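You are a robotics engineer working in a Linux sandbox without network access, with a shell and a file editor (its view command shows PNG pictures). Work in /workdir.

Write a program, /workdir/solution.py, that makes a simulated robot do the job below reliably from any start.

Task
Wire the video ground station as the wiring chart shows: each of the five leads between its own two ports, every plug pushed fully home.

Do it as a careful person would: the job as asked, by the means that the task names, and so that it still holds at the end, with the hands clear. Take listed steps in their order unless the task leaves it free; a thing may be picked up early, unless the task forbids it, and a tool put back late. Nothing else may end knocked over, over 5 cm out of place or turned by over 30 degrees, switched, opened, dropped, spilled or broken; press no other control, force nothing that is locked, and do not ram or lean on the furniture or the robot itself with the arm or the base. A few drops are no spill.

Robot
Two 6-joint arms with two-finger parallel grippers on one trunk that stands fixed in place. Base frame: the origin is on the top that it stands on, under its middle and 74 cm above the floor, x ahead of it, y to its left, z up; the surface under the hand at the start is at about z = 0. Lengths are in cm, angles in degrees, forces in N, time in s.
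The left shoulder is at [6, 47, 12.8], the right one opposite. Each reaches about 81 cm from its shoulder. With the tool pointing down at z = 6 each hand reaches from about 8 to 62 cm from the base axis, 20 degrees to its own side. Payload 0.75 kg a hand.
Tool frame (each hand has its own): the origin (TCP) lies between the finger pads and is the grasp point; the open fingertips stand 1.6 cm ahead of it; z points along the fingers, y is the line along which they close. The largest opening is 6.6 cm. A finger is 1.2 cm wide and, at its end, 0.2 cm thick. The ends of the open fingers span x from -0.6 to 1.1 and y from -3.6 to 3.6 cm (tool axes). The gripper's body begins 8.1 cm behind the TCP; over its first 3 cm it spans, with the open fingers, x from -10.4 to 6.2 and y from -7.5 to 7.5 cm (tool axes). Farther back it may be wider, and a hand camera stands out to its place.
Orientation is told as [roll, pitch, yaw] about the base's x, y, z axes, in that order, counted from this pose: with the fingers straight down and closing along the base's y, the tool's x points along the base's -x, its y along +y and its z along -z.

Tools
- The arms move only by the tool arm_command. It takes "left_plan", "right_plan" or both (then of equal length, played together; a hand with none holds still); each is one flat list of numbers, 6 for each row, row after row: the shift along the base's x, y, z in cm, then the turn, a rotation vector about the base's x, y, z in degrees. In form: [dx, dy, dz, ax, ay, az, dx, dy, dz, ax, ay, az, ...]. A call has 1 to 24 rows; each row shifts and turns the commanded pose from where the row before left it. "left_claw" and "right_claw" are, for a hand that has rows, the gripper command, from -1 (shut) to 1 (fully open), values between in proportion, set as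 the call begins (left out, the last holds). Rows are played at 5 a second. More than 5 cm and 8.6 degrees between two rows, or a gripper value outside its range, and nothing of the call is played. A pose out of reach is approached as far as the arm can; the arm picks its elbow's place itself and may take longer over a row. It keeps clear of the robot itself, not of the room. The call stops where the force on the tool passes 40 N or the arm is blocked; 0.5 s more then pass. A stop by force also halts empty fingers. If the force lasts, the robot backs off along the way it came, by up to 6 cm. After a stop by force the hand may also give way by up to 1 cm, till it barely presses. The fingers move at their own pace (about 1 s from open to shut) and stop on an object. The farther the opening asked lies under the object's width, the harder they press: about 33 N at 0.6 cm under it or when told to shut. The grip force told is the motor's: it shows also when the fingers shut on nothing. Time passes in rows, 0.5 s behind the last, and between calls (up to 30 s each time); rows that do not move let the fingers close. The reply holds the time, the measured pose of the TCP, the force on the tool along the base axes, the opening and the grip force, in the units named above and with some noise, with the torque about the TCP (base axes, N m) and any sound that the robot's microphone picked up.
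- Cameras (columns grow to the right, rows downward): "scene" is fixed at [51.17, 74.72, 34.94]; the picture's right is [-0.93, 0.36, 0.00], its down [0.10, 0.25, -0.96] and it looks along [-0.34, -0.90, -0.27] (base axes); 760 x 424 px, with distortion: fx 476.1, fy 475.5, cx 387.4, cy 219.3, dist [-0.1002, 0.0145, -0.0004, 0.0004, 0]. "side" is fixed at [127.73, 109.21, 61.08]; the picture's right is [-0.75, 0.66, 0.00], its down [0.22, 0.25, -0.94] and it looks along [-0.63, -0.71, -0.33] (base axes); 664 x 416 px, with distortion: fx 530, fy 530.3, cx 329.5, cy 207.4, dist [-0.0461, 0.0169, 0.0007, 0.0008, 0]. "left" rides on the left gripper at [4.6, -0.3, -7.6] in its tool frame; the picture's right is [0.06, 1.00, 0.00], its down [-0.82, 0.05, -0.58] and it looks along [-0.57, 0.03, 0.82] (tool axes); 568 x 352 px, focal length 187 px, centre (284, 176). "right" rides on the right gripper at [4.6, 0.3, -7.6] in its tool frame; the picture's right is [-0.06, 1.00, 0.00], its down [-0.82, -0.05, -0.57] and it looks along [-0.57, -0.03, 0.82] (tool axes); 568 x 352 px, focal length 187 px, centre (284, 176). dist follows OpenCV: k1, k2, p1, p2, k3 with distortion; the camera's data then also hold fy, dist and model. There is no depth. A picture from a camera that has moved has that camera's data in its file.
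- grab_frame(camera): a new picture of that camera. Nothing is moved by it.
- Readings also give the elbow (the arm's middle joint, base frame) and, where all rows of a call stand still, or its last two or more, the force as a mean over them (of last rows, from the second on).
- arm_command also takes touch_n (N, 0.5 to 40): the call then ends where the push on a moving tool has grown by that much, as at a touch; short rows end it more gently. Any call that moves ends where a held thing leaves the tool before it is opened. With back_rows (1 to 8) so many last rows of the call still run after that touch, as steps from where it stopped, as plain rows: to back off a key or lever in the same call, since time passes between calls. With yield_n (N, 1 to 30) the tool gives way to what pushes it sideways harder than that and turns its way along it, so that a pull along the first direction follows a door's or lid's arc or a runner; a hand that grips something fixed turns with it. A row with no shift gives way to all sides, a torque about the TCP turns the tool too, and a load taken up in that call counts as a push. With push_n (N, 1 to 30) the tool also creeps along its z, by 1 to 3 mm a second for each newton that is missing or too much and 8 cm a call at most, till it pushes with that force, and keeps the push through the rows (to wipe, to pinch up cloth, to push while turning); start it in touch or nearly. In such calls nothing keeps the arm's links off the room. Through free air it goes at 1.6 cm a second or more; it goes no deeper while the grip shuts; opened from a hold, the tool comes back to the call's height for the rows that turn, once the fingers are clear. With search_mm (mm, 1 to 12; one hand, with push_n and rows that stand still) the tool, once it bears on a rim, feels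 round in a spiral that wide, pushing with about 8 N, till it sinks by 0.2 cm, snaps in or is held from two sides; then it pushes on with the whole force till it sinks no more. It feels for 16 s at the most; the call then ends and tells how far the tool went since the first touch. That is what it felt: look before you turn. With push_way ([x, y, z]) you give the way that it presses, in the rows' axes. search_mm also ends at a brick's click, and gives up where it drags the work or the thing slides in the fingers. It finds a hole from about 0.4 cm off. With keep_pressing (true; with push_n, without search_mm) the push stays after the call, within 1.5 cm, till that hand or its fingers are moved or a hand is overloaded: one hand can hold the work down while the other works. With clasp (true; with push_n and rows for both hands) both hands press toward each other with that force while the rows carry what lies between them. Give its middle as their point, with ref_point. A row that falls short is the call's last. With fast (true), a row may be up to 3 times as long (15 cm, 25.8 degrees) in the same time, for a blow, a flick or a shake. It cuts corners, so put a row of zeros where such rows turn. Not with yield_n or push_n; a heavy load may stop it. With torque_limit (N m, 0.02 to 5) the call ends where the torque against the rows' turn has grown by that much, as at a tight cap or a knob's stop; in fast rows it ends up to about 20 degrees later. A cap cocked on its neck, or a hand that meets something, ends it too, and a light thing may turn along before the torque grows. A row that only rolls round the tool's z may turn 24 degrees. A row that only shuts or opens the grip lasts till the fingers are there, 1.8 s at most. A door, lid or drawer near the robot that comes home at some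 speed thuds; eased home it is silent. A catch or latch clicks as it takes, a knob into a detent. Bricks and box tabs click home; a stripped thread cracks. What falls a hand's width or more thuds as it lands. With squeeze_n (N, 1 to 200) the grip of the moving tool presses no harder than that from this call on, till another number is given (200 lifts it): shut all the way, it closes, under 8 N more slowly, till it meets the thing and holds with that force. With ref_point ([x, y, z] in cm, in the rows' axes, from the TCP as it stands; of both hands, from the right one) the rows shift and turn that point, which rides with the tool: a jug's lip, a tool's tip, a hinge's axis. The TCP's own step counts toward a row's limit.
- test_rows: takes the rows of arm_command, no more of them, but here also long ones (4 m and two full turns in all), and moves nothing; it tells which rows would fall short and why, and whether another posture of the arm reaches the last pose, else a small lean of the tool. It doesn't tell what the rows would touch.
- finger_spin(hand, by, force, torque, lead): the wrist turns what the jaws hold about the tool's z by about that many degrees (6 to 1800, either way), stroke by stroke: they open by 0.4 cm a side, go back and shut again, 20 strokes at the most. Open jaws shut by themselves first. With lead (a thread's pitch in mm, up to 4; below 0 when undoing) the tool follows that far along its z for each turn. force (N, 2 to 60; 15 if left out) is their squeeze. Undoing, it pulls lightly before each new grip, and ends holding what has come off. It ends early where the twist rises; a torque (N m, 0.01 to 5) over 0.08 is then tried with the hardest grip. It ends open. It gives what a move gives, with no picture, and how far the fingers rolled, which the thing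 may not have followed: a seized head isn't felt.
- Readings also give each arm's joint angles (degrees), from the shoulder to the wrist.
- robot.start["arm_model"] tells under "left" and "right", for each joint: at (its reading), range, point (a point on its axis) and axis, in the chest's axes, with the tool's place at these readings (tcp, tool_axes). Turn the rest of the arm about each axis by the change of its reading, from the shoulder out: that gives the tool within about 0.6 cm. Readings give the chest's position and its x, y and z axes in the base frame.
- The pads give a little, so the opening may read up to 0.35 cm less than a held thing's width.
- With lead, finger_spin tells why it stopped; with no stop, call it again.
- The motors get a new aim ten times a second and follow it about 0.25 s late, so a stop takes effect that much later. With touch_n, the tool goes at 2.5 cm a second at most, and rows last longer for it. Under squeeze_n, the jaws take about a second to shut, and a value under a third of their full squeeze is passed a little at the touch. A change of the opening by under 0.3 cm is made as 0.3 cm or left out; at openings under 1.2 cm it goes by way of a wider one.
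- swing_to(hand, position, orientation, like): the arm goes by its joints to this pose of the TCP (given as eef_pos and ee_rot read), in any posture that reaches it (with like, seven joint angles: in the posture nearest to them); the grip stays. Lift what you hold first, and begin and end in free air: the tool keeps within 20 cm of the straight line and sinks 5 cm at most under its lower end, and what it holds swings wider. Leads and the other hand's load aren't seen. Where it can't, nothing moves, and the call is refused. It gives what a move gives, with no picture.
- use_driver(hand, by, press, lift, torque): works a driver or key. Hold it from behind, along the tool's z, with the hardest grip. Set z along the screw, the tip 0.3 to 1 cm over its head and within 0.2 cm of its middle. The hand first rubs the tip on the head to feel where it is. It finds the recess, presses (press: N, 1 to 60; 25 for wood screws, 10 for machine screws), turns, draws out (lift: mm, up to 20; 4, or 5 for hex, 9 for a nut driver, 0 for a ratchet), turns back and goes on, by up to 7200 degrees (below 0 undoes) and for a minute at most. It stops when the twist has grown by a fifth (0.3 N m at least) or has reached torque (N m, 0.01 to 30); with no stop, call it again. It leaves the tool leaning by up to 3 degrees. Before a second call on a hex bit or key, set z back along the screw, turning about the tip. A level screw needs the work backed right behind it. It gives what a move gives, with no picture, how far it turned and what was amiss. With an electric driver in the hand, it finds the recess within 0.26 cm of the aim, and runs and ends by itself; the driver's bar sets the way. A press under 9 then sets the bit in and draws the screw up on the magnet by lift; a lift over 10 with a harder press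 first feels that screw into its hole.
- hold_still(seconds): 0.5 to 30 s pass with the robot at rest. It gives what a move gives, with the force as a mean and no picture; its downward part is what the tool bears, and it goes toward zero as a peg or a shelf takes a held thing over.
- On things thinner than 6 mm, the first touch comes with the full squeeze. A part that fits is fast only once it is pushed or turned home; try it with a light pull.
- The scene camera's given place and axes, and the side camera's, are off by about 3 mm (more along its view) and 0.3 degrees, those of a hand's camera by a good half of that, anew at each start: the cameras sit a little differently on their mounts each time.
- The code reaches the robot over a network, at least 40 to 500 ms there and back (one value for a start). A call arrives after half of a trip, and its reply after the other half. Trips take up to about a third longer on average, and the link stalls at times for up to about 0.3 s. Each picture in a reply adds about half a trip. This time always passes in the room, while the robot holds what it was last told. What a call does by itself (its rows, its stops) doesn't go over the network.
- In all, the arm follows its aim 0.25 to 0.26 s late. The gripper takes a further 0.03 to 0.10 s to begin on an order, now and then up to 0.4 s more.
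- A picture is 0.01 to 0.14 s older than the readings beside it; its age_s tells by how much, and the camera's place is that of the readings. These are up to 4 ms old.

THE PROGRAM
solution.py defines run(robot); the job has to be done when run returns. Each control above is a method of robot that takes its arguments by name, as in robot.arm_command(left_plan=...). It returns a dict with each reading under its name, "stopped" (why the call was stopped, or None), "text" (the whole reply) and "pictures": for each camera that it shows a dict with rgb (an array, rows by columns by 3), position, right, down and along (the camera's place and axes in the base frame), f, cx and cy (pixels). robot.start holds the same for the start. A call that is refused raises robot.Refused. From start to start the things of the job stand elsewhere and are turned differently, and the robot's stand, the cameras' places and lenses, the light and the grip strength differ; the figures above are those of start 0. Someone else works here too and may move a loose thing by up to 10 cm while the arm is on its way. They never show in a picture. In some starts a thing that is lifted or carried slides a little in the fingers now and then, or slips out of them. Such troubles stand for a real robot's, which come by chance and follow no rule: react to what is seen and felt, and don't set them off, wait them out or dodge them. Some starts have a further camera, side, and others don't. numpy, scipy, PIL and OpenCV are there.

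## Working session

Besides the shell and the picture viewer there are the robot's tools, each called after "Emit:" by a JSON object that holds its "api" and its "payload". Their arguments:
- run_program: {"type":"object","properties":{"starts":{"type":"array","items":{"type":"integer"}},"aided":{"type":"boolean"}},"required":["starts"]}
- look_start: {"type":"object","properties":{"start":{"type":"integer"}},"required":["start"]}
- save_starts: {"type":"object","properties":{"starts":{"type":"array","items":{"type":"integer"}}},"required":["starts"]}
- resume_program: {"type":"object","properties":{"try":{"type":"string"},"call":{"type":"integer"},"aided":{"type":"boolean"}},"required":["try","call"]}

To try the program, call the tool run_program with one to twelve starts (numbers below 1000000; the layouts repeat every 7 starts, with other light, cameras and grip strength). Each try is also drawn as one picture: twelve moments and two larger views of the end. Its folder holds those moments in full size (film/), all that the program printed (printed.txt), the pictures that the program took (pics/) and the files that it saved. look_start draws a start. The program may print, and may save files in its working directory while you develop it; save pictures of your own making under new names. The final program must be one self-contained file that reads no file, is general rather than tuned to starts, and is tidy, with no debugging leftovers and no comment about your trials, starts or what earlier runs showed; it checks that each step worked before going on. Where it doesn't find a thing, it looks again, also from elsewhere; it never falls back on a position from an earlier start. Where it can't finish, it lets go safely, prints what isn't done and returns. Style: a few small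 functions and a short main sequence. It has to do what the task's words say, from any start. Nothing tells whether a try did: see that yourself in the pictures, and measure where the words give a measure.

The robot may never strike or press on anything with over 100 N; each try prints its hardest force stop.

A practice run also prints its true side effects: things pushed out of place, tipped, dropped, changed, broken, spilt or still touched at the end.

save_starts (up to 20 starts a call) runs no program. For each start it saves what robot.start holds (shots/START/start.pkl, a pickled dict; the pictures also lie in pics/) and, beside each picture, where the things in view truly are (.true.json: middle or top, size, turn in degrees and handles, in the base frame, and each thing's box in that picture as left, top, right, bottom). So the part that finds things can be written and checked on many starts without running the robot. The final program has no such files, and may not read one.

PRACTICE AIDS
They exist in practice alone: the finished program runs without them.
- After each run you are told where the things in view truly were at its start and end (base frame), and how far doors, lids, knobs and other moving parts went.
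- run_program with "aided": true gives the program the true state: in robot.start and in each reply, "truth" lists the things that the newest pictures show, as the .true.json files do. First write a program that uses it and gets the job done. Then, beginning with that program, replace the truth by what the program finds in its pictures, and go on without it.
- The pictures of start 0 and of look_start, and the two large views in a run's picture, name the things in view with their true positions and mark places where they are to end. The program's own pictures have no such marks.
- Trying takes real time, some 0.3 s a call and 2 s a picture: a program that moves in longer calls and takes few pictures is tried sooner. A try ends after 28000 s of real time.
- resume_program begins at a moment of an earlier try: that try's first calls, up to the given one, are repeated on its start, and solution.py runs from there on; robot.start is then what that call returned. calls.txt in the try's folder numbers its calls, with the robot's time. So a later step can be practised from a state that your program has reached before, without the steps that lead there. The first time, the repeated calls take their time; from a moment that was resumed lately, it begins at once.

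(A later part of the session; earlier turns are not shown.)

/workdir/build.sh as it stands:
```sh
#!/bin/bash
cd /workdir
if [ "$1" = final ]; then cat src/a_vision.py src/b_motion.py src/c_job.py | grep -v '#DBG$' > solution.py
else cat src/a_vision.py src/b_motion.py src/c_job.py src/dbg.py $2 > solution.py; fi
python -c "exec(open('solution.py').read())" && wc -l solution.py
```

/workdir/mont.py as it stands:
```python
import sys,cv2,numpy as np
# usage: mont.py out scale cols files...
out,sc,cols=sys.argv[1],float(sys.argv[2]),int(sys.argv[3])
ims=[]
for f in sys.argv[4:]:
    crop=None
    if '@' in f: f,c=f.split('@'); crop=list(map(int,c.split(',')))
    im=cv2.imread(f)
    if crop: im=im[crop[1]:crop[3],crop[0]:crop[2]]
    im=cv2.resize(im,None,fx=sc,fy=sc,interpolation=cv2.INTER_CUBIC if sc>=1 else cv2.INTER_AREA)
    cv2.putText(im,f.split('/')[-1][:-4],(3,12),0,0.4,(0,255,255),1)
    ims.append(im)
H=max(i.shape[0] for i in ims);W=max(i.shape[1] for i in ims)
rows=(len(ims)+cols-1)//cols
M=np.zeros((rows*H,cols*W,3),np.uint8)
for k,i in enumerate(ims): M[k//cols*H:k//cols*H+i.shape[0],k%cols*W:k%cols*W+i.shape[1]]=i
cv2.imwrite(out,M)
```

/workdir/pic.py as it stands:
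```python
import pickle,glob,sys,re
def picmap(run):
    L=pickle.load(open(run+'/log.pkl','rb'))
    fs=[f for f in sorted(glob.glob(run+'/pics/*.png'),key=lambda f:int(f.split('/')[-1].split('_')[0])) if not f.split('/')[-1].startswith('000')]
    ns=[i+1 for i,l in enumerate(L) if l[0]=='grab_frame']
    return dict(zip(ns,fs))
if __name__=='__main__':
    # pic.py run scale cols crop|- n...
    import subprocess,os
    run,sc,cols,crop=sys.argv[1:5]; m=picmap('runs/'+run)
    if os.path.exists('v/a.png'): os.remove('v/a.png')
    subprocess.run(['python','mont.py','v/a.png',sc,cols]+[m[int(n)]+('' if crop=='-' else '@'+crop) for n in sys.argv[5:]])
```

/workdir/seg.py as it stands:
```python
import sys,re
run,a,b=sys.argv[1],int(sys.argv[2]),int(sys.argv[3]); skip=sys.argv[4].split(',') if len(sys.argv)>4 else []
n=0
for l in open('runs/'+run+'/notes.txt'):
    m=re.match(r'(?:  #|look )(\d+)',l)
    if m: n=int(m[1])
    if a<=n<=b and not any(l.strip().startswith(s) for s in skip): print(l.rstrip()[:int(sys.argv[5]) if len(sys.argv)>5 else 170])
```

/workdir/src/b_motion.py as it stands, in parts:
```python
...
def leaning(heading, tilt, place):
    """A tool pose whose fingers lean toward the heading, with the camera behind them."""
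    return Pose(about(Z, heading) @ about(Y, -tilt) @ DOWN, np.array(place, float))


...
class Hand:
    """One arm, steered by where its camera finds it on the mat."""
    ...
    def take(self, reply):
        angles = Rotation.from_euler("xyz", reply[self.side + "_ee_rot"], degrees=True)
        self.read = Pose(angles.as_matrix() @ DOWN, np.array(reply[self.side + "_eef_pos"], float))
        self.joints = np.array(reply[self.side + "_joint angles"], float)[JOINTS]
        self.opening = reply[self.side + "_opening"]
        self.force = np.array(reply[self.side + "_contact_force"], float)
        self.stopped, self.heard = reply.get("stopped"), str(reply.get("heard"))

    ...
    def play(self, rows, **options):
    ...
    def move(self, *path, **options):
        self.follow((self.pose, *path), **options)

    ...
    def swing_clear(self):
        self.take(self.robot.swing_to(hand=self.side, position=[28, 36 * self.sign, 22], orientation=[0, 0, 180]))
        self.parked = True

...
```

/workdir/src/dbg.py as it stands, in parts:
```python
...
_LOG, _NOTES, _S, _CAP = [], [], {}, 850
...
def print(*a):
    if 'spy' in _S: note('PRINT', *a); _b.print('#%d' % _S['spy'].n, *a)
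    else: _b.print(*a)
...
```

Emit:
{"api": "resume_program", "payload": {"try": "010_start13", "call": 54, "aided": true}}

```text
start 13: the program ran to its end; ended at 100 s after 11 calls; force stops 0; side effects: station white lead a is still touched; picture: runs/021_start13/film.png
truly, at the start (base frame, cm): blue lead middle [30.1, -25.7, 0.3]; blue plug middle [19.8, -29.7, 0.6], turned 96.0 degrees; blue plug middle [19.1, -23.5, 0.6], turned 93.0 degrees; red lead middle [28.1, -16.5, 0.3]; red plug middle [17.2, -19.3, 0.6], turned 87.0 degrees; red plug middle [17.6, -13.1, 0.6], turned 87.0 degrees; white lead middle [28.0, 0.0, 0.3]; white plug middle [16.9, -3.1, 0.5], turned 91.0 degrees; white plug middle [17.8, 3.2, 0.5], turned 91.0 degrees; yellow lead middle [31.3, 8.8, 0.4]; yellow plug middle [20.1, 10.2, 0.6], turned 66.0 degrees; yellow plug middle [22.3, 15.9, 0.6], turned 67.0 degrees; green lead middle [33.3, 22.6, 0.3]; green plug middle [22.2, 21.3, 0.6], turned 80.0 degrees; green plug middle [23.2, 27.4, 0.6], turned 80.0 degrees
truly, at the end (base frame, cm): blue lead middle [30.1, -25.7, 0.3]; blue plug middle [19.8, -29.7, 0.6], turned 96.0 degrees; blue plug middle [19.1, -23.5, 0.6], turned 93.0 degrees; red lead middle [28.1, -16.5, 0.3]; red plug middle [17.2, -19.3, 0.6], turned 87.0 degrees; red plug middle [17.6, -13.1, 0.6], turned 87.0 degrees; white lead middle [25.8, -1.9, 1.2]; white plug middle [13.9, -7.7, 3.6], turned 90.0 degrees; white plug middle [16.7, 3.4, 0.5], turned 90.0 degrees; yellow lead middle [30.6, 7.7, 0.4]; yellow plug middle [20.1, 10.3, 0.6], turned 64.0 degrees; yellow plug middle [22.3, 15.9, 0.6], turned 66.0 degrees; green lead middle [33.3, 22.6, 0.3]; green plug middle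 [22.2, 21.3, 0.6], turned 80.0 degrees; green plug middle [23.2, 27.4, 0.6], turned 80.0 degrees; wiring chart middle [-16.3, -1.2, 13.3], turned 91.0 degrees
#2  cmd [0. 0. 0.] at [ 0.03  0.   -0.  ] rot [-0.   0.2  0.1] F [ 3.3  7.7 -1.5] e [ 0.  -0.   0.3  0.2 -0.2 -0. ]  
#3  cmd [ 5.  -1.  -1.5] at [ 0.23 -0.01  0.04] rot [-0.3  0.  -0.1] F [6.3 5.1 0. ] e [ 1.5  0.4 -0.1  0.3  0.5 -0. ]  
#4  cmd [10. -2. -3.] at [ 0.33 -0.05  0.03] rot [-0.2  0.  -0.1] F [11.9  5.8 -1.3] e [ 3.1  0.6  0.2  0.8  0.8 -0.2]  
#5  cmd [15.  -3.  -4.5] at [ 0.35 -0.07  0.02] rot [-0.2  0.1 -0.2] F [17.6  5.7 -0.9] e [ 4.7  0.6  0.3  1.3  1.1 -0.3]  
#6  cmd [20. -4. -6.] at [ 0.37 -0.11  0.02] rot [-0.2  0.1 -0.3] F [23.1  8.2  1.8] e [ 6.3  0.9  0.4  1.8  1.5 -0.4]  
#7  cmd [ 21. -11.  -6.] at [ 0.38 -0.14  0.01] rot [-0.3  0.2 -0.2] F [21.9  0.2  2.9] e [ 6.8  0.8 -0.   2.5  0.9 -0.4]  
#8  cmd [ 22. -18.  -6.] at [ 0.41 -0.17 -0.01] rot [-0.8  0.3  0.5] F [21.3 -5.5  3.1] e [ 6.8  0.7 -0.5  3.2  0.3  0.5]  
#9  cmd [ 23. -11.  -6.] at [ 0.43 -0.17 -0.01] rot [-0.8  0.3  0.5] F [19.4 -1.   2.2] e [ 6.7  0.9 -0.1  2.7  1.3  0.5]  
#10  cmd [24. -4. -6.] at [ 1.15 -0.09  0.  ] rot [-0.1 -0.2  0.4] F [20.8  8.6 -1.7] e [ 5.9  1.   0.2  1.9  1.9 -0.4] snap 
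#11    flex off [ 0.07 -0.14  0.01] twist [ 0.05  0.07 -0.01] [([13.9, -7.7, 3.6], 90.0, 1)]
```

```bash
cd /workdir && grep -n -m1 -B14 'out of reach' runs/010_start9/notes.txt | cut -c1-330; echo; grep -n -m1 -B12 'out of reach' runs/010_start7/notes.txt | cut -c1-300
```

```text
554-at_port monitor 12 V 0.82 [0.01 0.   0.03] [ 13.96 -18.97   3.63] hd 179.7 pitch -1.5 TRUE d=[-0.01 -0.04  0.03] yaw 180.0 pitch 0
555-  #308 t=387 r 2x [0. 0. 0. 0. 0. 0.] p=[15.57, -19.39, 7.92] r=[1.6, -25.2, -179.6] F=[-0.1, -1.6, -2.6] o=6.56 w=-132.2 
556-  #309 t=389 r 7x [  5.98  -6.94   3.65  -0.11 -10.07  -0.24] p=[21.71, -25.78, 11.62] r=[0.8, -14.8, -179.4] F=[2.5, 5.2, -1.2] o=6.56 w=-138.0 
557-look 310 (1329, 2200) tcp [ 21.65 -25.51  12.11] twist [ 1.62 -0.35 -0.56] off [-0.06  0.27  0.49]
558-cand [ 16.39 -23.35   0.6 ] 230.64 [0.89, 0.72]
559-cand [ 26.2  -30.95   0.6 ] 234.09 [0.37, 0.31]
560-  #311 t=392 r 8x [-0.07 11.51 -0.11 -0.84  0.56 -0.24] p=[21.51, -14.56, 11.38] r=[2.1, -15.0, 179.9] F=[-3.1, -6.6, -1.1] o=6.56 w=-125.4 
561-look 312 (1497, 2488) tcp [ 21.41 -14.24  11.88] twist [ 1.69  0.03 -0.55] off [-0.1   0.32  0.5 ]
562-cand [ 16.58 -23.49   0.6 ] 221.26 [0.78, 0.65]
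563-  #313 t=395 r 9x [  8.17 -11.76   0.12   0.33  -0.04   0.11] p=[29.9, -25.94, 11.44] r=[1.4, -15.4, -179.8] F=[6.4, 4.2, -1.2] o=6.56 w=-146.2 
564-look 314 (1252, 1725) tcp [ 29.94 -25.73  11.87] twist [ 1.53 -0.51 -0.48] off [0.04 0.21 0.43]
565-cand [ 26.17 -30.94   0.6 ] 234.28 [0.97, 0.81]
566-cand [ 16.18 -23.39   0.6 ] 239.82 [0.46, 0.4]
567-JOB blue recorder OUT [ 16.39 -23.35   0.6 ] hd 230.6 pitch 0.1 TRUE d=[-0.35  0.02 -0.4 ] yaw 221.0 pitch 16
568:PRINT blue lead, recorder OUT: the plug lies out of reach

604-  #357 t=494 r 4x [ 1.54  0.25 -0.72  0.36 -6.01  0.48] p=[15.54, -22.35, 9.35] r=[-6.7, -29.0, 174.4] F=[1.0, 0.5, -3.0] o=3.16 w=-137.2 
605-look 358 (889, 1554) tcp [ 16.21 -23.97   8.21] twist [-6.11 -4.53  7.95] off [ 0.67 -1.62 -1.14]
606-at_port monitor VIDEO 0.87 [0.08 0.05 0.03] [ 14.07 -24.09   3.62] hd 179.7 pitch 0.6 TRUE d=[-0.12 -0.07 -0.08] yaw 180.0 pitch 3
607-  #359 t=496 r 2x [0. 0. 0. 0. 0. 0.] p=[15.57, -22.31, 9.38] r=[-6.8, -29.0, 174.4] F=[0.2, -0.9, -3.0] o=6.55 w=-137.2 
608-  #360 t=500 r 13x [ 5.51 23.93  3.76 -0.29 -9.14  0.66] p=[21.25, 1.67, 13.07] r=[-7.7, -19.3, 175.5] F=[-3.5, -7.8, -1.3] o=6.55 w=-112.2 
609-look 361 (1601, 2647) tcp [21.89  1.13 11.75] twist [-5.41 -7.32  3.94] off [ 0.64 -0.54 -1.32]
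610-cand [20.36 15.52  0.67] 179.71 [0.82, 0.66]
611-cand [20.49  9.27  0.67] 181.52 [0.93, 0.73]
612-JOB yellow recorder IN [20.49  9.27  0.67] hd 181.5 pitch -0.0 TRUE d=[-0.04 -0.01  0.07] yaw 182.0 pitch 0
613-test right [20.76  9.28  1.94] 181.52 right hand would fall short: row 2, 3, 4 (row 2: the arm is stretched; short by 1.7 cm and 3.0 degrees; no clear posture reaches the last pose from here; it does with the tool turned by [24.0, -1.0, -
614-test right [20.74  9.38  1.94] 196.52 right hand would fall short: row 2, 3, 4 (row 2: the arm is stretched; short by 3.7 cm and 11.0 degrees; no clear posture reaches the last pose from here; it does with the tool turned by [20.0, -17.0,
615-test right [20.75  9.19  1.94] 166.52 every row is in reach
616:  #365 t=503 r 7x [-1.4   8.14 -4.75 -2.4   8.33  4.14] p=[20.02, 9.22, 9.66] r=[-5.2, -26.3, 178.2] F=[-2.2, -5.6, 1.9] o=6.55 w=-103.7 ['right hand out of reach, approached as far as the arm can: row 5 (row 5: the arm is stretched; short by 0.9 cm and 1.0 degrees)']
```

```bash
cd /workdir && python pic.py 010_start9 2 1 - 310 312 >/dev/null; python seg.py 010_start7 365 392 'lean,miss,look' 250 | cut -c1-250
```

```text
  #365 t=503 r 7x [-1.4   8.14 -4.75 -2.4   8.33  4.14] p=[20.02, 9.22, 9.66] r=[-5.2, -26.3, 178.2] F=[-2.2, -5.6, 1.9] o=6.55 w=-103.7 ['right hand out of reach, approached as far as the arm can: row 5 (row 5: the arm is stretched; short by 0.9 cm 
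cand [20.35 15.5   0.67] 180.00 [0.8, 0.6]
cand [20.52  9.26  0.67] 181.50 [0.86, 0.69]
refit 0.93 [20.66  9.21  0.93] hd 180.9 pitch 2.6 TRUE d=[ 0.13 -0.07  0.32] yaw 182.0 pitch 0
test right [20.79  9.26  1.94] 181.50 right hand would fall short: row 1, 2, 3, 4 (row 1: the arm is stretched; short by 1.7 cm and 0.0 degrees; no clear posture reaches the last pose from here; it does with the tool turned by [24.0, 3.0,
test right [20.77  9.36  1.94] 196.50 right hand would fall short: row 1, 2, 3, 4 (row 1: the arm is stretched; short by 1.7 cm and 0.0 degrees; no clear posture reaches the last pose from here)
test right [20.78  9.17  1.94] 166.50 right hand would fall short: row 1 (row 1: the arm is stretched; short by 1.7 cm and 0.0 degrees; another posture of the arm reaches the last pose)
test right [20.73  9.45  1.94] 211.50 right hand would fall short: row 1, 2, 3, 4 (row 1: the arm is stretched; short by 1.7 cm and 0.0 degrees; no clear posture reaches the last pose from here)
test right [20.74  9.08  1.94] 151.50 right hand would fall short: row 1 (row 1: the arm is stretched; short by 1.7 cm and 0.0 degrees; another posture of the arm reaches the last pose)
  #372 t=506 r 15x [  8.29 -43.51  16.14   3.99 -20.15   4.87] p=[19.76, 8.58, 7.92] r=[-1.3, -27.7, 176.5] F=[-2.4, -6.7, -3.7] o=6.55 w=-102.3 ['right hand out of reach, approached as far as the arm can: row 1 (row 1: the arm is stretched; short by
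test left [20.79  9.26  1.94] 181.50 left hand would fall short: row 2, 3, 4 (row 2: the arm would meet the other arm; short by 6.3 cm and 6.0 degrees; no clear posture reaches the last pose from here; it does with the tool turned by [-9
test left [20.77  9.36  1.94] 196.50 left hand would fall short: row 2, 3, 4 (row 2: the arm would meet the other arm; short by 4.0 cm and 4.0 degrees; no clear posture reaches the last pose from here; it does with the tool turned by [-1
test left [20.78  9.17  1.94] 166.50 left hand would fall short: row 2, 3, 4 (row 2: the arm would meet the other arm; short by 8.1 cm and 9.0 degrees; no clear posture reaches the last pose from here; it does with the tool turned by [-2
test left [20.73  9.45  1.94] 211.50 left hand would fall short: row 2, 3, 4 (row 2: the arm would meet the other arm; short by 1.1 cm and 2.0 degrees; no clear posture reaches the last pose from here; it does with the tool turned by [-1
test left [20.74  9.08  1.94] 151.50 left hand would fall short: row 2, 3, 4 (row 2: the arm would meet the other arm; short by 9.6 cm and 13.0 degrees; no clear posture reaches the last pose from here; it does with the tool turned by [-
test right [20.78  9.26  1.69] 1.50 right hand would fall short: row 1, 2, 3, 4, 5 (row 1: the arm is stretched; short by 3.5 cm and 0.0 degrees; no clear posture reaches the last pose from here)
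test right [20.74  9.08  1.69] 331.50 right hand would fall short: row 1, 2, 3, 4, 5 (row 1: the arm is stretched; short by 3.5 cm and 0.0 degrees; no clear posture reaches the last pose from here)
test right [20.73  9.44  1.69] 31.50 right hand would fall short: row 1, 2, 3, 4, 5 (row 1: the arm is stretched; short by 3.5 cm and 0.0 degrees; no clear posture reaches the last pose from here; it does with the tool turned by [29.0, -
test left [20.78  9.26  1.69] 1.50 left hand would fall short: row 3, 4, 5 (row 3: the arm would meet the other arm; short by 13.9 cm and 74.0 degrees; no clear posture reaches the last pose from here; it does with the tool turned by [
test left [20.74  9.08  1.69] 331.50 left hand would fall short: row 3, 4, 5 (row 3: the arm would meet the other arm; short by 14.5 cm and 64.0 degrees; no clear posture reaches the last pose from here; it does with the tool turned by [
test left [20.73  9.44  1.69] 31.50 left hand would fall short: row 3, 4, 5 (row 3: the arm would meet the other arm; short by 4.0 cm and 25.0 degrees; no clear posture reaches the last pose from here; it does with the tool turned by [-
PRINT yellow lead, recorder IN: the plug lies out of reach
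  #384 t=510 r 9x [ -3.81 -10.62   3.97   8.38   3.4    4.2 ] p=[19.87, 8.97, 9.06] r=[-3.5, -27.0, 177.4] F=[1.1, 1.7, -3.8] o=6.55 w=-102.0 ['right hand out of reach, approached as far as the arm can: row 1 (row 1: the arm is stretched; short by 1.
at_port recorder IN 0.01 [-0.03  0.   -0.  ] [14.17 -3.75  3.59] hd 180.0 pitch 0.0 TRUE d=[ -6.36 -13.02   2.99] yaw 182.0 pitch 0
  #386 t=513 r 9x [ -2.75 -12.86   2.47   1.82   5.74   3.28] p=[17.14, -3.75, 12.32] r=[-5.7, -32.7, -178.2] F=[4.7, 7.8, -1.1] o=6.55 w=-123.4
at_port recorder IN 0.01 [-0.47 -0.    0.  ] [14.61 -3.74  3.6 ] hd 180.0 pitch -0.0 TRUE d=[ -5.92 -13.02   3.  ] yaw 182.0 pitch 0
  #388 t=516 r 11x [ 10.36 -31.22  11.31   1.97 -25.93  -4.3 ] p=[27.49, -34.89, 24.57] r=[-9.6, -7.0, 179.3] F=[2.3, 1.6, 0.5] o=6.55 w=-157.8
  #389 t=520 l 13x [ -6.64 -21.57 -10.38   0.88  14.78  -1.02] p=[21.79, 15.74, 11.48] r=[-4.9, -15.6, -178.9] F=[-3.4, 5.4, -0.5] o=6.55 w=-125.0
cand [20.5   9.27  0.67] 181.69 [0.7, 0.58]
cand [20.33 15.47  0.67] 181.49 [0.8, 0.67]
JOB yellow recorder IN [20.5   9.27  0.67] hd 181.7 pitch -0.0 TRUE d=[-0.03 -0.03  0.07] yaw 182.0 pitch 0
  #391 t=523 l 9x [  6.37  21.34  10.4   -1.23 -14.21   1.03] p=[28.24, 36.47, 21.78] r=[-2.8, -2.0, -178.2] F=[1.4, -1.6, -1.7] o=6.55 w=-151.7
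test right [20.77  9.27  1.94] 181.69 right hand would fall short: row 2, 3, 4 (row 2: the arm is stretched; short by 2.4 cm and 2.0 degrees; no clear posture reaches the last pose from here; it does with the tool turned by [24.0, -2.0, -
test right [20.75  9.37  1.94] 196.69 right hand would fall short: row 2, 3, 4 (row 2: the arm is stretched; short by 5.6 cm and 4.0 degrees; no clear posture reaches the last pose from here; it does with the tool turned by [24.0, 4.0, -1
test right [20.76  9.18  1.94] 166.69 every row is in reach
```

View /workdir/v/a.png

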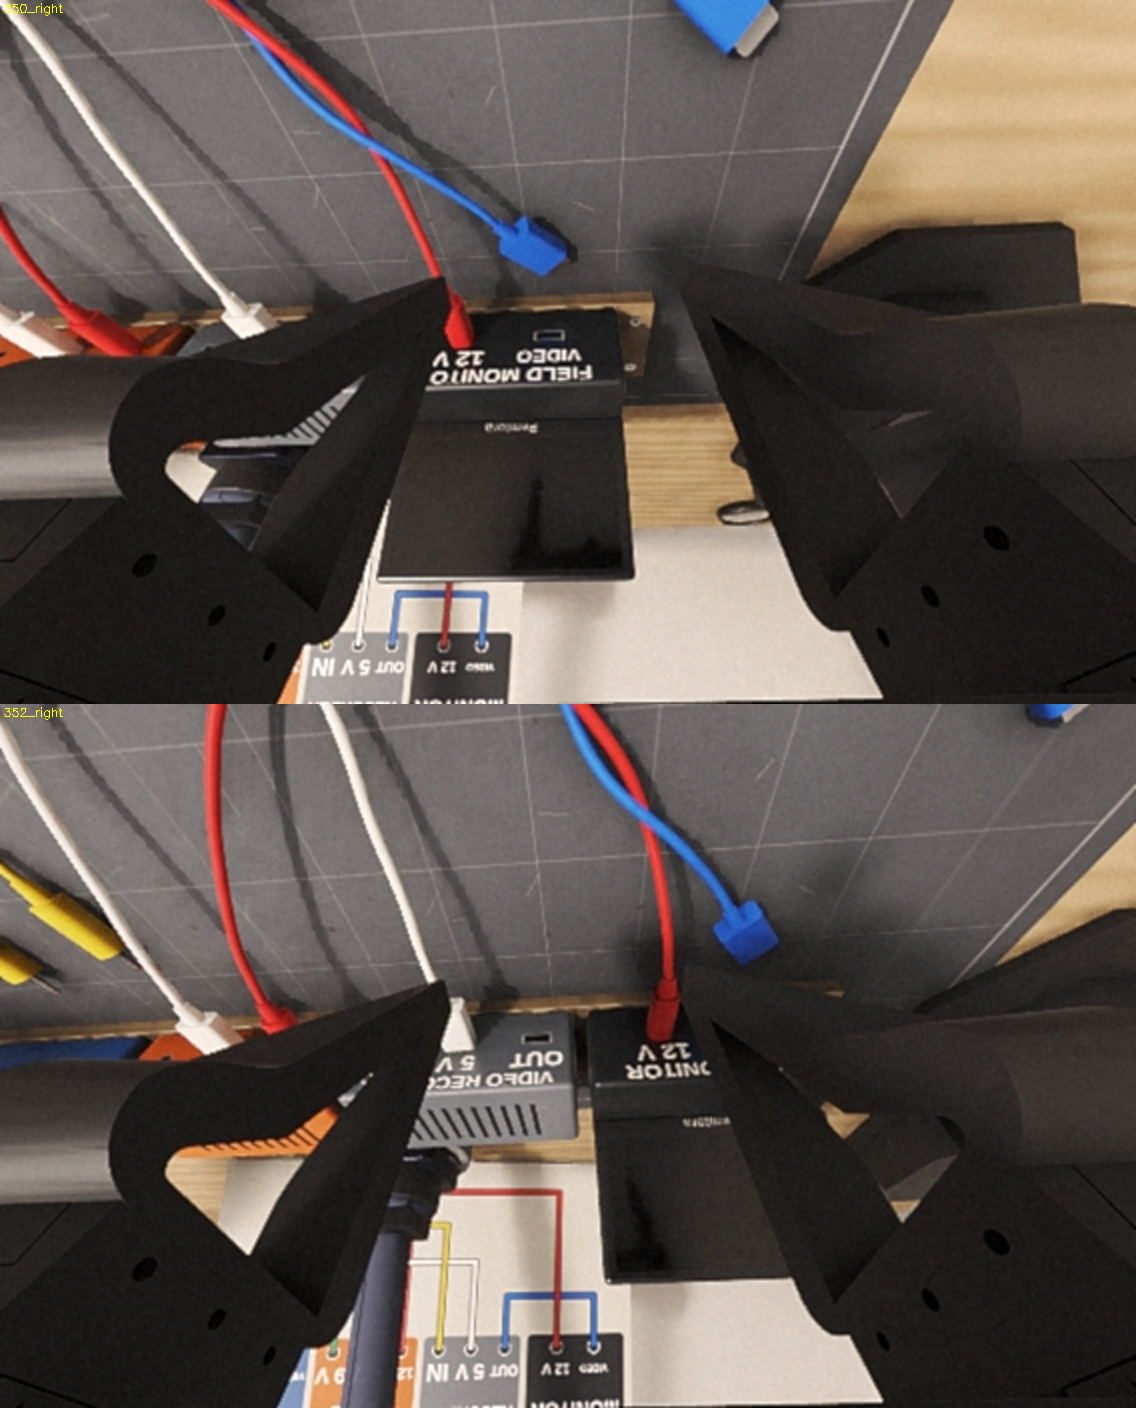

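```bash
cd /workdir && python - <<'E'
import pickle,glob,collections,re
L=pickle.load(open('runs/010_start7/log.pkl','rb'))
for n in (365,372,384): print(n,repr(L[n-1][2].get('stopped')),[l for l in L[n-1][2]['text'].split('\n') if 'reach' in l or 'row' in l],[k for k in L[n-1][2] if not k.startswith(('left','right'))])
C=collections.Counter()
for f in glob.glob('runs/010_*/log.pkl'):
    for name,k,r in pickle.load(open(f,'rb')):
        if name in('arm_command','swing_to'):
            for l in r['text'].split('\n'):
                if not l.startswith(('left_','right_','chest','t:','left joints','right joints','stops so far')): C[(re.sub(r'[\d\.]+|left|right','#',l)[:170],bool(r.get('stopped')))]+=1
for k,v in C.most_common(): print(v,k)
E
```

```text
365 None ['right hand out of reach, approached as far as the arm can: row 5 (row 5: the arm is stretched; short by 0.9 cm and 1.0 degrees)'] ['stopped', 'text', 't', 'chest position', 'chest axes', 'stops so far', 'truth']
372 None ['right hand out of reach, approached as far as the arm can: row 1 (row 1: the arm is stretched; short by 2.6 cm and 0.0 degrees)'] ['stopped', 'text', 't', 'chest position', 'chest axes', 'stops so far', 'truth']
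384 None ['right hand out of reach, approached as far as the arm can: row 1 (row 1: the arm is stretched; short by 1.5 cm and 0.0 degrees)'] ['stopped', 'text', 't', 'chest position', 'chest axes', 'stops so far', 'truth']
53 ('stopped in row # (# hand): the arm was blocked; the commanded pose is now the measured one', True)
51 ('# hand out of reach, approached as far as the arm can: row # (row #: joint #, # at its end (# is at the shoulder); short by # cm and # degrees)', False)
43 ('heard: snap', False)
19 ('heard: snap', True)
12 ("# hand out of reach, approached as far as the arm can: row # (row #: the arm would meet the robot's body; short by # cm and # degrees)", True)
12 ('# hand out of reach, approached as far as the arm can: row # (row #: the arm is stretched; short by # cm and # degrees)', False)
3 ('stopped in row # (# hand): the arm was blocked (hand on something outside); the commanded pose is now the measured one', True)
3 ('# hand out of reach, approached as far as the arm can: row # (row #: joint # at its end (# is at the shoulder); short by # cm and # degrees)', False)
1 ('# hand out of reach, approached as far as the arm can: row # (row #: the arm would meet the other arm; short by # cm and # degrees)', False)
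```

```bash
cd /workdir && python - <<'E'
import pickle,glob,collections,re,numpy as np
for f in sorted(glob.glob('runs/010_*/log.pkl')+glob.glob('runs/01[89]_*/log.pkl')):
    out=[]
    for n,(name,k,r) in enumerate(pickle.load(open(f,'rb')),1):
        if name=='arm_command':
            h='left' if 'left_plan' in k else 'right'
            for l in r['text'].split('\n'):
                if 'out of reach' in l and 'stretched' not in l: out.append(f"  #{n} {h[0]} {len(k[h+'_plan'])//6} {r[h+'_eef_pos']} {r[h+'_joint angles']} {r.get('heard') or ''} "+l[l.index('can:')+5:].replace('(1 is at the shoulder)','')[:110])
    print(f,len(out)); b=[o for o in out if 'body' in o]; print('\n'.join(b[:3]+[o for o in out if o not in b][:4]))
E
```

```text
runs/010_start10/log.pkl 0

runs/010_start11/log.pkl 2
  #209 r 2 [26.86, -17.44, 5.68] [54.5, 27.3, 0.0, 89.6, 0.4, 91.9, -174.7]  row 1 (row 1: joint 6 at its end ; short by 1.9 cm and 5.0 degrees)
  #211 r 9 [26.66, -17.21, 4.55] [55.3, 28.7, 0.0, 89.7, -0.2, 90.8, -174.7]  row 4 (row 4: joint 6 at its end ; short by 0.4 cm and 1.0 degrees)
runs/010_start12/log.pkl 1
  #169 r 3 [15.28, -0.15, 4.82] [74.0, 35.4, 0.0, 73.3, 11.6, 80.4, -114.7] snap row 2 (row 2: the arm would meet the robot's body; short by 1.5 cm and 2.0 degrees)
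runs/010_start13/log.pkl 6
  #345 r 3 [13.5, 2.13, 5.57] [68.9, 36.7, 0.0, 74.9, 33.2, 77.7, -117.7] snap row 2 (row 2: the arm would meet the robot's body; short by 1.2 cm and 1.0 degrees)
  #614 r 3 [14.07, -2.61, 5.18] [66.2, 29.4, 0.0, 88.6, 33.4, 73.6, -123.2]  row 2 (row 2: the arm would meet the robot's body; short by 1.6 cm and 2.0 degrees)
  #650 r 3 [13.96, -2.59, 4.96] [66.2, 29.5, 0.0, 89.0, 33.7, 73.1, -123.4]  row 2 (row 2: the arm would meet the robot's body; short by 1.6 cm and 2.0 degrees)
runs/010_start7/log.pkl 5
  #516 r 3 [14.67, -2.57, 6.25] [63.6, 28.9, 0.0, 89.2, 38.3, 74.7, -123.8]  row 2 (row 2: the arm would meet the robot's body; short by 0.5 cm and 1.0 degrees)
  #552 r 3 [14.8, -2.51, 6.19] [63.6, 28.9, 0.0, 89.2, 38.2, 74.6, -124.2]  row 2 (row 2: the arm would meet the robot's body; short by 0.7 cm and 1.0 degrees)
  #588 r 3 [14.75, -2.56, 6.17] [63.6, 29.0, 0.0, 89.1, 38.1, 74.7, -123.7]  row 2 (row 2: the arm would meet the robot's body; short by 0.4 cm and 0.0 degrees)
runs/010_start8/log.pkl 52
  #428 l 13 [23.24, 19.67, 15.3] [51.5, 1.0, 0.0, 104.4, 10.1, 84.3, -130.4]  row 9 (row 9: the arm would meet the other arm; short by 1.5 cm and 1.0 degrees)
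  #451 r 13 [20.79, 9.46, 6.94] [67.4, 71.3, 0.0, 2.4, 25.1, 108.6, -87.5]  row 1 (row 1: joint 2, 3 at its end ; short by 0.4 cm and 0.0 degrees)
  #525 r 20 [48.39, -19.06, 26.55] [34.1, 49.7, 0.0, 1.5, -2.2, 126.9, -147.9]  row 2 (row 2: joint 3, 5 at its end ; short by 2.5 cm and 1.0 degrees)
  #527 r 19 [48.39, -19.06, 26.55] [34.1, 49.7, 0.0, 1.5, -2.2, 126.9, -147.9]  row 2 (row 2: joint 3, 5 at its end ; short by 2.5 cm and 1.0 degrees)
runs/010_start9/log.pkl 1
  #541 l 5 [18.77, 29.23, 3.65] [51.2, 7.3, 0.0, 126.3, 3.5, 75.2, -175.2]  row 2 (row 2: joint 6 at its end ; short by 0.5 cm and 1.0 degrees)
runs/018_start7/log.pkl 0

runs/019_start13/log.pkl 0
```

```bash
cd /workdir && python seg.py 010_start8 420 462 'lean,miss,find_tip,refit,cand' 215 | cut -c1-215; echo ...;  python seg.py 010_start8 521 528 'lean,miss,find_tip,refit,cand' 215 | cut -c1-215
```

```text
  #420 t=444 r 2x [0. 0. 0. 0. 0. 0.] p=[20.1, 9.1, 5.13] r=[2.9, -2.7, -131.9] F=[5.0, 20.2, 6.6] o=0.0 w=-152.3
  #421 t=446 r 2x [0. 0. 0. 0. 0. 0.] p=[20.09, 9.1, 5.13] r=[2.9, -2.7, -131.9] F=[4.9, 19.4, 6.7] o=2.39 w=-152.3
  #422 t=447 r 5x [0.5 0.  4.  0.  0.  0. ] p=[20.09, 9.11, 5.13] r=[2.9, -2.7, -131.9] F=[5.2, 20.7, 7.5] o=2.39 w=-152.3
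PRINT yellow lead, recorder IN: the fingers did not close on the plug alone
  #423 t=450 r 10x [ -5.14 -11.92   2.3   -7.88  18.42 -46.06] p=[13.37, 5.09, 6.43] r=[16.5, -13.3, -175.5] F=[4.9, 29.2, 6.9] o=2.39 w=-103.3
look 424 (1001, 2422) tcp [14.03  5.09  7.42] twist [-0.45  3.75 -1.51] off [ 0.66 -0.    0.99]
at_port recorder IN 0.01 [-0.6  -0.05 -0.01] [14.69 -2.69  3.58] hd 179.9 pitch 0.1 TRUE d=[ -6.2  -12.07   2.98] yaw 196.0 pitch 0
  #425 t=453 r 7x [ 3.06 -8.83  2.18 15.41  8.27 -8.91] p=[18.56, 4.07, 6.96] r=[14.3, -20.6, 178.6] F=[1.6, 6.4, 3.2] o=2.39 w=-102.6 ['stopped in row 7 (right hand): the arm was blocked; the commanded pose is now 
look 426 (1350, 2570) tcp [19.22  4.01  8.03] twist [-0.06  3.74 -1.23] off [ 0.66 -0.06  1.07]
at_port recorder IN 0.00 [0. 0. 0.] [14.09 -2.74  3.59] hd 180.0 pitch 0.0 TRUE d=[ -6.8  -12.11   2.99] yaw 196.0 pitch 0
  #427 t=454 r 13x [  8.78 -40.01  13.97  13.71 -24.54  -0.43] p=[18.51, 3.96, 6.88] r=[15.2, -20.8, 178.2] F=[-0.1, -3.7, -4.7] o=2.39 w=-102.9 ['right hand out of reach, approached as far as the arm can: row 1 (ro
  #428 t=456 l 13x [ -6.21 -21.24 -10.     0.49  14.13   0.06] p=[23.24, 19.67, 15.3] r=[-1.2, -13.9, -179.8] F=[-3.1, 4.5, -1.8] o=6.6 w=-130.4 ['left hand out of reach, approached as far as the arm can: row 9 (row
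look 429 (1503, 3027) tcp [23.32 20.07 14.8 ] twist [-0.67 -3.44 -0.12] off [ 0.08  0.4  -0.5 ]
JOB yellow recorder IN [20.85  9.37  0.67] hd 196.6 pitch -0.0 TRUE d=[-0.01 -0.07  0.07] yaw 196.0 pitch 0
  #430 t=459 l 7x [  4.68  15.93   7.2   -0.52 -10.46   0.11] p=[28.06, 35.16, 22.34] r=[-0.3, -4.2, -179.9] F=[2.1, -2.1, 1.1] o=6.6 w=-152.9
test right [21.11  9.45  1.94] 196.61 right hand would fall short: row 2, 3, 4 (row 2: the arm is stretched; short by 5.7 cm and 19.0 degrees; no clear posture reaches the last pose from here; it does with the tool 
test right [21.07  9.54  1.94] 211.61 right hand would fall short: row 2, 3, 4 (row 2: the arm is stretched; short by 5.9 cm and 30.0 degrees; no clear posture reaches the last pose from here; it does with the tool 
test right [21.13  9.36  1.94] 181.61 right hand would fall short: row 2, 3, 4 (row 2: the arm is stretched; short by 5.5 cm and 14.0 degrees; no clear posture reaches the last pose from here; it does with the tool 
test right [21.01  9.61  1.94] 226.61 right hand would fall short: row 2, 3, 4 (row 2: the arm is stretched; short by 6.0 cm and 44.0 degrees; no clear posture reaches the last pose from here)
test right [21.12  9.26  1.94] 166.61 every row is in reach
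  #436 t=460 r 6x [ 1.68  5.48 -0.95 14.7  -3.01 12.16] p=[18.64, 4.13, 7.32] r=[14.1, -20.6, 179.3] F=[0.1, 0.6, -1.7] o=2.39 w=-104.3 ['right hand out of reach, approached as far as the arm can: row 2 (row 2: the 
look 437 (1378, 2575) tcp [19.3   4.13  8.38] twist [-0.07  3.8  -1.37] off [ 0.66 -0.    1.06]
test right [21.33  9.28  2.37] 191.79 right hand would fall short: row 2, 3, 4 (row 2: the arm is stretched; short by 5.4 cm and 15.0 degrees; no clear posture reaches the last pose from here; it does with the tool 
test right [21.3   9.37  2.37] 206.79 right hand would fall short: row 2, 3, 4 (row 2: the arm is stretched; short by 5.6 cm and 26.0 degrees; no clear posture reaches the last pose from here; it does with the tool 
test right [21.34  9.18  2.37] 176.79 right hand would fall short: row 2, 3, 4 (row 2: the arm is stretched; short by 4.7 cm and 13.0 degrees; no clear posture reaches the last pose from here; it does with the tool 
test right [21.24  9.45  2.37] 221.79 right hand would fall short: row 2, 3, 4 (row 2: the arm is stretched; short by 5.6 cm and 39.0 degrees; no clear posture reaches the last pose from here)
test right [21.32  9.09  2.37] 161.79 every row is in reach
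HOLD right Hold(swerve=-30, tilt=30) True
  #443 t=462 r 2x [0. 0. 0. 0. 0. 0.] p=[18.63, 4.09, 7.12] r=[14.4, -20.7, 179.4] F=[0.3, -2.0, -3.4] o=3.3 w=-104.8
  #444 t=464 r 7x [  2.03   5.    -2.31  13.81   3.13 -22.77] p=[20.83, 9.48, 7.2] r=[1.4, -24.0, 162.3] F=[3.1, 5.8, 3.3] o=3.3 w=-87.5
look 445 (1310, 2724) tcp [21.38  9.41  8.33] twist [ 0.13  4.3  -0.97] off [ 0.55 -0.07  1.13]
  #446 t=465 r 3x [ 0.08 -0.26 -4.19  2.88  1.05  1.64] p=[20.83, 9.49, 7.19] r=[1.4, -24.0, 162.3] F=[3.1, 5.2, 3.1] o=3.3 w=-87.5
look 447 (1305, 2685) tcp [21.38  9.42  8.32] twist [ 0.16  4.29 -0.97] off [ 0.55 -0.07  1.13]
  #448 t=469 r 14x [ 0.09 -0.28 -5.36  2.86  1.06  1.52] p=[20.82, 9.52, 7.16] r=[1.3, -24.0, 162.4] F=[0.8, 0.9, 0.7] o=3.3 w=-87.5 ['stopped in row 14 (right hand): the arm was blocked; the commanded pose is now t
  #449 t=470 r 1x [0.  0.  0.1 0.  0.  0. ] p=[20.79, 9.45, 6.98] r=[1.8, -24.0, 162.2] F=[-3.6, -7.1, -2.6] o=3.3 w=-87.5
  #450 t=471 r 2x [0. 0. 0. 0. 0. 0.] p=[20.79, 9.45, 6.94] r=[1.8, -24.1, 162.1] F=[-2.6, -5.7, -3.5] o=1.61 w=-87.5
  #451 t=472 r 13x [ 0.13 -0.24 -5.11  3.18  0.85  1.53] p=[20.79, 9.46, 6.94] r=[1.8, -24.1, 162.1] F=[-2.7, -6.0, -3.0] o=1.61 w=-87.5 ['right hand out of reach, approached as far as the arm can: row 1 (row 1: joi
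  #452 t=473 r 1x [ 0.06 -0.12 -0.13  0.    0.    0.  ] p=[20.82, 9.5, 7.08] r=[1.6, -24.0, 162.3] F=[1.5, 6.2, 1.3] o=1.61 w=-87.5
  #453 t=474 r 1x [0.  0.  0.1 0.  0.  0. ] p=[20.82, 9.5, 7.09] r=[1.6, -24.0, 162.3] F=[1.6, 7.0, 1.0] o=1.61 w=-87.5
bottom [-0.1   0.29  5.76 -3.03 -1.01 -1.43]
  #454 t=475 r 2x [0. 0. 0. 0. 0. 0.] p=[20.8, 9.42, 6.75] r=[2.2, -24.1, 162.0] F=[-2.7, -7.0, -3.8] o=0.0 w=-87.6
  #455 t=476 r 2x [0. 0. 0. 0. 0. 0.] p=[20.76, 9.37, 6.33] r=[2.8, -24.2, 161.8] F=[-0.3, -3.4, -3.6] o=2.39 w=-87.9
  #456 t=477 r 5x [0.5 0.  4.  0.  0.  0. ] p=[20.85, 9.2, 7.7] r=[2.6, -23.9, 162.1] F=[-0.5, -0.3, -4.1] o=2.39 w=-89.0 ['right hand out of reach, approached as far as the arm can: row 3 (row 3: the arm is stretch
PRINT yellow lead, recorder IN: the fingers did not close on the plug alone
  #457 t=480 r 9x [ -5.81 -11.87  -0.74   3.    -3.58  17.68] p=[18.43, 5.4, 9.21] r=[9.3, -24.3, 174.5] F=[3.5, 9.1, 4.4] o=2.39 w=-96.7
look 458 (1320, 3109) tcp [19.09  5.26 10.35] twist [-0.09  3.75 -0.92] off [ 0.66 -0.14  1.14]
at_port recorder IN 0.00 [ 0. -0. -0.] [14.09 -2.74  3.59] hd 180.0 pitch -0.0 TRUE d=[ -6.8  -12.11   2.99] yaw 196.0 pitch 0
  #459 t=482 r 7x [-2.01 -9.   -0.76  8.61 -3.52  2.25] p=[18.43, 5.4, 9.19] r=[9.3, -24.3, 174.5] F=[1.9, 4.9, 1.7] o=2.39 w=-96.7 ['stopped in row 7 (right hand): the arm was blocked; the commanded pose is now the
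look 460 (1322, 3073) tcp [19.1   5.25 10.33] twist [-0.12  3.73 -0.93] off [ 0.67 -0.15  1.14]
at_port recorder IN -0.00 [-0. -0. -0.] [14.09 -2.74  3.59] hd 180.0 pitch -0.0 TRUE d=[ -6.8  -12.11   2.99] yaw 196.0 pitch 0
  #461 t=486 r 13x [  8.9  -41.25  11.67   8.03 -28.45   4.12] p=[48.31, -19.01, 26.54] r=[0.3, 2.5, -179.3] F=[-4.3, -3.6, -4.6] o=2.39 w=-147.9 ['stopped in row 13 (right hand): the arm was blocked; the commanded 
  #462 t=490 l 13x [ -6.44 -21.56  -9.84   0.37  14.24  -0.  ] p=[21.69, 13.77, 12.23] r=[-1.6, -17.9, -179.5] F=[-2.5, 5.2, -1.0] o=6.6 w=-126.1
...
  #521 t=553 l 7x [ 6.1   0.35  0.24 -0.9  -2.52  6.93] p=[14.66, -2.91, 5.7] r=[-1.1, -32.4, 179.8] F=[2.5, -8.1, -6.0] o=1.14 w=-115.9
  #522 t=554 l 2x [0. 0. 0. 0. 0. 0.] p=[14.62, -2.85, 5.84] r=[-0.9, -32.5, 179.4] F=[3.9, -11.6, -1.0] o=2.44 w=-116.2
  #523 t=556 l 5x [0.5 0.  4.  0.  0.  0. ] p=[14.85, -2.73, 9.36] r=[-1.7, -32.8, 179.5] F=[-0.7, -0.8, -4.4] o=2.44 w=-113.6
  #524 t=559 l 13x [ 13.51  38.51  13.62  -0.72 -29.59   0.34] p=[28.7, 35.34, 24.93] r=[1.0, -3.1, 178.3] F=[4.6, -2.3, 1.6] o=2.44 w=-156.0
  #525 t=560 r 20x [-33.39  16.42 -19.59   0.45  23.77   0.13] p=[48.39, -19.06, 26.55] r=[0.4, 2.6, -179.4] F=[0.8, 0.2, -1.5] o=2.39 w=-147.9 ['right hand out of reach, approached as far as the arm can: row 2 (row
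look 526 (142, 3219) tcp [ 49.06 -19.21  27.69] twist [-0.12  3.73 -0.93] off [ 0.67 -0.15  1.14]
at_port recorder IN 0.00 [0. 0. 0.] [14.09 -2.74  3.59] hd 180.0 pitch -0.0 TRUE d=[ 0.   -0.01 -0.01] yaw 180.0 pitch 0
  #527 t=561 r 19x [-31.97  15.47 -18.1    0.57  23.87   0.21] p=[48.39, -19.06, 26.55] r=[0.4, 2.6, -179.4] F=[0.2, -0.1, 0.1] o=2.39 w=-147.9 ['right hand out of reach, approached as far as the arm can: row 2 (row
look 528 (143, 3213) tcp [ 49.06 -19.21  27.69] twist [-0.12  3.73 -0.93] off [ 0.67 -0.15  1.14]
at_port recorder IN 0.00 [0. 0. 0.] [14.09 -2.74  3.59] hd 180.0 pitch -0.0 TRUE d=[ 0.   -0.01 -0.01] yaw 180.0 pitch 0
```

```bash
cd /workdir && cat > src/x2.py <<'E'
def run(robot):
    h=Hand(robot,'right'); L=Hand(robot,'left'); L.swing_clear(); h.swing_clear(); h.parked=False
    def show(tag):
        r=_LOG[-1][2]; print(tag,r['t'],h.read.p,h.joints,h.stopped,[l[:230] for l in r['text'].split('\n') if 'reach' in l])
        print('     test',robot.test_rows(right_plan=[0]*6)['text'][:120])
    h.move(leaning(180,30,[21,4,10]),rest=1); show('go')
    h.play([[0,2,0,0,0,0]]*5+[[0,-2,0,0,0,0]]*5); show('out and back')
    h.play([[0,-2,0,0,0,0]]*3); show('back')
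    h.move(leaning(180,30,[21,4,10]),rest=1); show('go')
    h.move(leaning(180,30,[21,12,10]),rest=1); show('far')
    h.play([[0,0,2,0,0,0]]*2+[[0,-4,0,0,0,0]]*5); show('up and back')
    h.move(leaning(180,30,[21,4,10]),rest=1); show('go')
    h.move(leaning(180,30,[21,12,10]),rest=1); show('far')
    r=_LOG[-2][2]
    h.take(robot.swing_to(hand='right',position=[float(x) for x in h.read.p+[0,-5,0]],orientation=list(r['right_ee_rot']),like=list(r['right_joint angles']))); show('swing')
    h.move(leaning(180,30,[21,0,10]),rest=1); show('go')
E
./build.sh dev /dev/null; cat src/a_vision.py src/b_motion.py src/x2.py src/dbg.py > solution.py
```

```text
920 solution.py
```

Emit:
{"api": "run_program", "payload": {"starts": [8]}}

```text
start 8: the program ran to its end; ended at 21 s after 22 calls; force stops 0; side effects: none; picture: runs/022_start8/film.png
truly, at the start (base frame, cm): blue lead middle [32.2, -22.7, 0.4]; blue plug middle [22.5, -29.2, 0.6], turned 109.0 degrees; blue plug middle [21.7, -22.9, 0.6], turned 111.0 degrees; red lead middle [29.5, -14.7, 0.3]; red plug middle [19.9, -18.1, 0.7], turned 90.0 degrees; red plug middle [17.7, -12.7, 0.6], turned 94.0 degrees; white lead middle [30.7, -2.3, 0.2]; white plug middle [20.8, -7.3, 0.5], turned 100.0 degrees; white plug middle [19.7, -1.2, 0.5], turned 100.0 degrees; yellow lead middle [30.4, 13.5, 0.3]; yellow plug middle [20.5, 8.5, 0.6], turned 106.0 degrees; yellow plug middle [18.8, 14.4, 0.6], turned 106.0 degrees; green lead middle [36.6, 22.4, 0.2]; green plug middle [26.6, 17.4, 0.6], turned 100.0 degrees; green plug middle [25.5, 23.5, 0.6], turned 100.0 degrees
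truly, at the end (base frame, cm): blue lead middle [32.2, -22.7, 0.4]; blue plug middle [22.5, -29.2, 0.6], turned 109.0 degrees; blue plug middle [21.7, -22.9, 0.6], turned 111.0 degrees; red lead middle [29.5, -14.7, 0.3]; red plug middle [19.9, -18.1, 0.7], turned 90.0 degrees; red plug middle [17.7, -12.7, 0.6], turned 94.0 degrees; white lead middle [30.7, -2.3, 0.2]; white plug middle [20.8, -7.3, 0.5], turned 100.0 degrees; white plug middle [19.7, -1.2, 0.5], turned 100.0 degrees; yellow lead middle [30.4, 13.5, 0.3]; yellow plug middle [20.5, 8.5, 0.6], turned 106.0 degrees; yellow plug middle [18.8, 14.4, 0.6], turned 106.0 degrees; green lead middle [36.6, 22.4, 0.2]; green plug middle [26.6, 17.4, 0.6], turned 100.0 degrees; green plug middle [25.5, 23.5, 0.6], turned 100.0 degrees; wiring chart middle [-19.6, 7.2, 13.3], turned 87.0 degrees
#3 go 10.9 [21.06  3.77  9.66] [  64.    49.1   42.4   26.4  101.1 -113.3] None []
#4      test every row is in reach
#5 out and back 12.1 [21.    6.35  9.63] [  65.2   63.1   15.2   28.4  112.3 -105.6] None ['right hand out of reach, approached as far as the arm can: row 2 (row 2: the arm is stretched; short by 1.5 cm and 0.0 degrees)']
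#6      test every row is in reach
#7 back 13.4 [20.76  0.35  8.71] [  62.6   41.3   59.    25.8   95.1 -117.7] None []
#8      test every row is in reach
#9 go 14.6 [21.38  3.76 10.93] [  63.5   48.1   41.9   27.   101.6 -113.8] None []
#10      test every row is in reach
#11 far 15.6 [21.28  6.18 10.56] [  64.6   62.1   15.7   29.3  112.3 -106.6] None ['right hand out of reach, approached as far as the arm can: row 2 (row 2: the arm is stretched; short by 1.8 cm and 0.0 degrees)']
#12      test every row is in reach
#13 up and back 16.4 [21.25  6.13 10.76] [  64.6   62.3   14.9   29.4  113.  -106.2] None ['right hand out of reach, approached as far as the arm can: row 1 (row 1: the arm is stretched; short by 1.7 cm and 0.0 degrees)']
#14      test every row is in reach
#15 go 17.5 [20.76  3.98  9.02] [  64.2   51.3   40.    27.3  102.7 -113.3] None []
#16      test every row is in reach
#17 far 18.5 [21.04  6.22 10.51] [  64.9   61.7   16.5   28.8  112.1 -106.6] None ['right hand out of reach, approached as far as the arm can: row 2 (row 2: the arm is stretched; short by 1.9 cm and 0.0 degrees)']
#18      test every row is in reach
#19 swing 20.1 [20.87  1.12  8.64] [  62.8   43.5   55.3   26.2   96.7 -117.4] None []
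#20      test every row is in reach
#21 go 21.1 [21.08  0.03 10.1 ] [  62.    39.7   59.2   26.    95.8 -118.7] None []
#22      test every row is in reach
```

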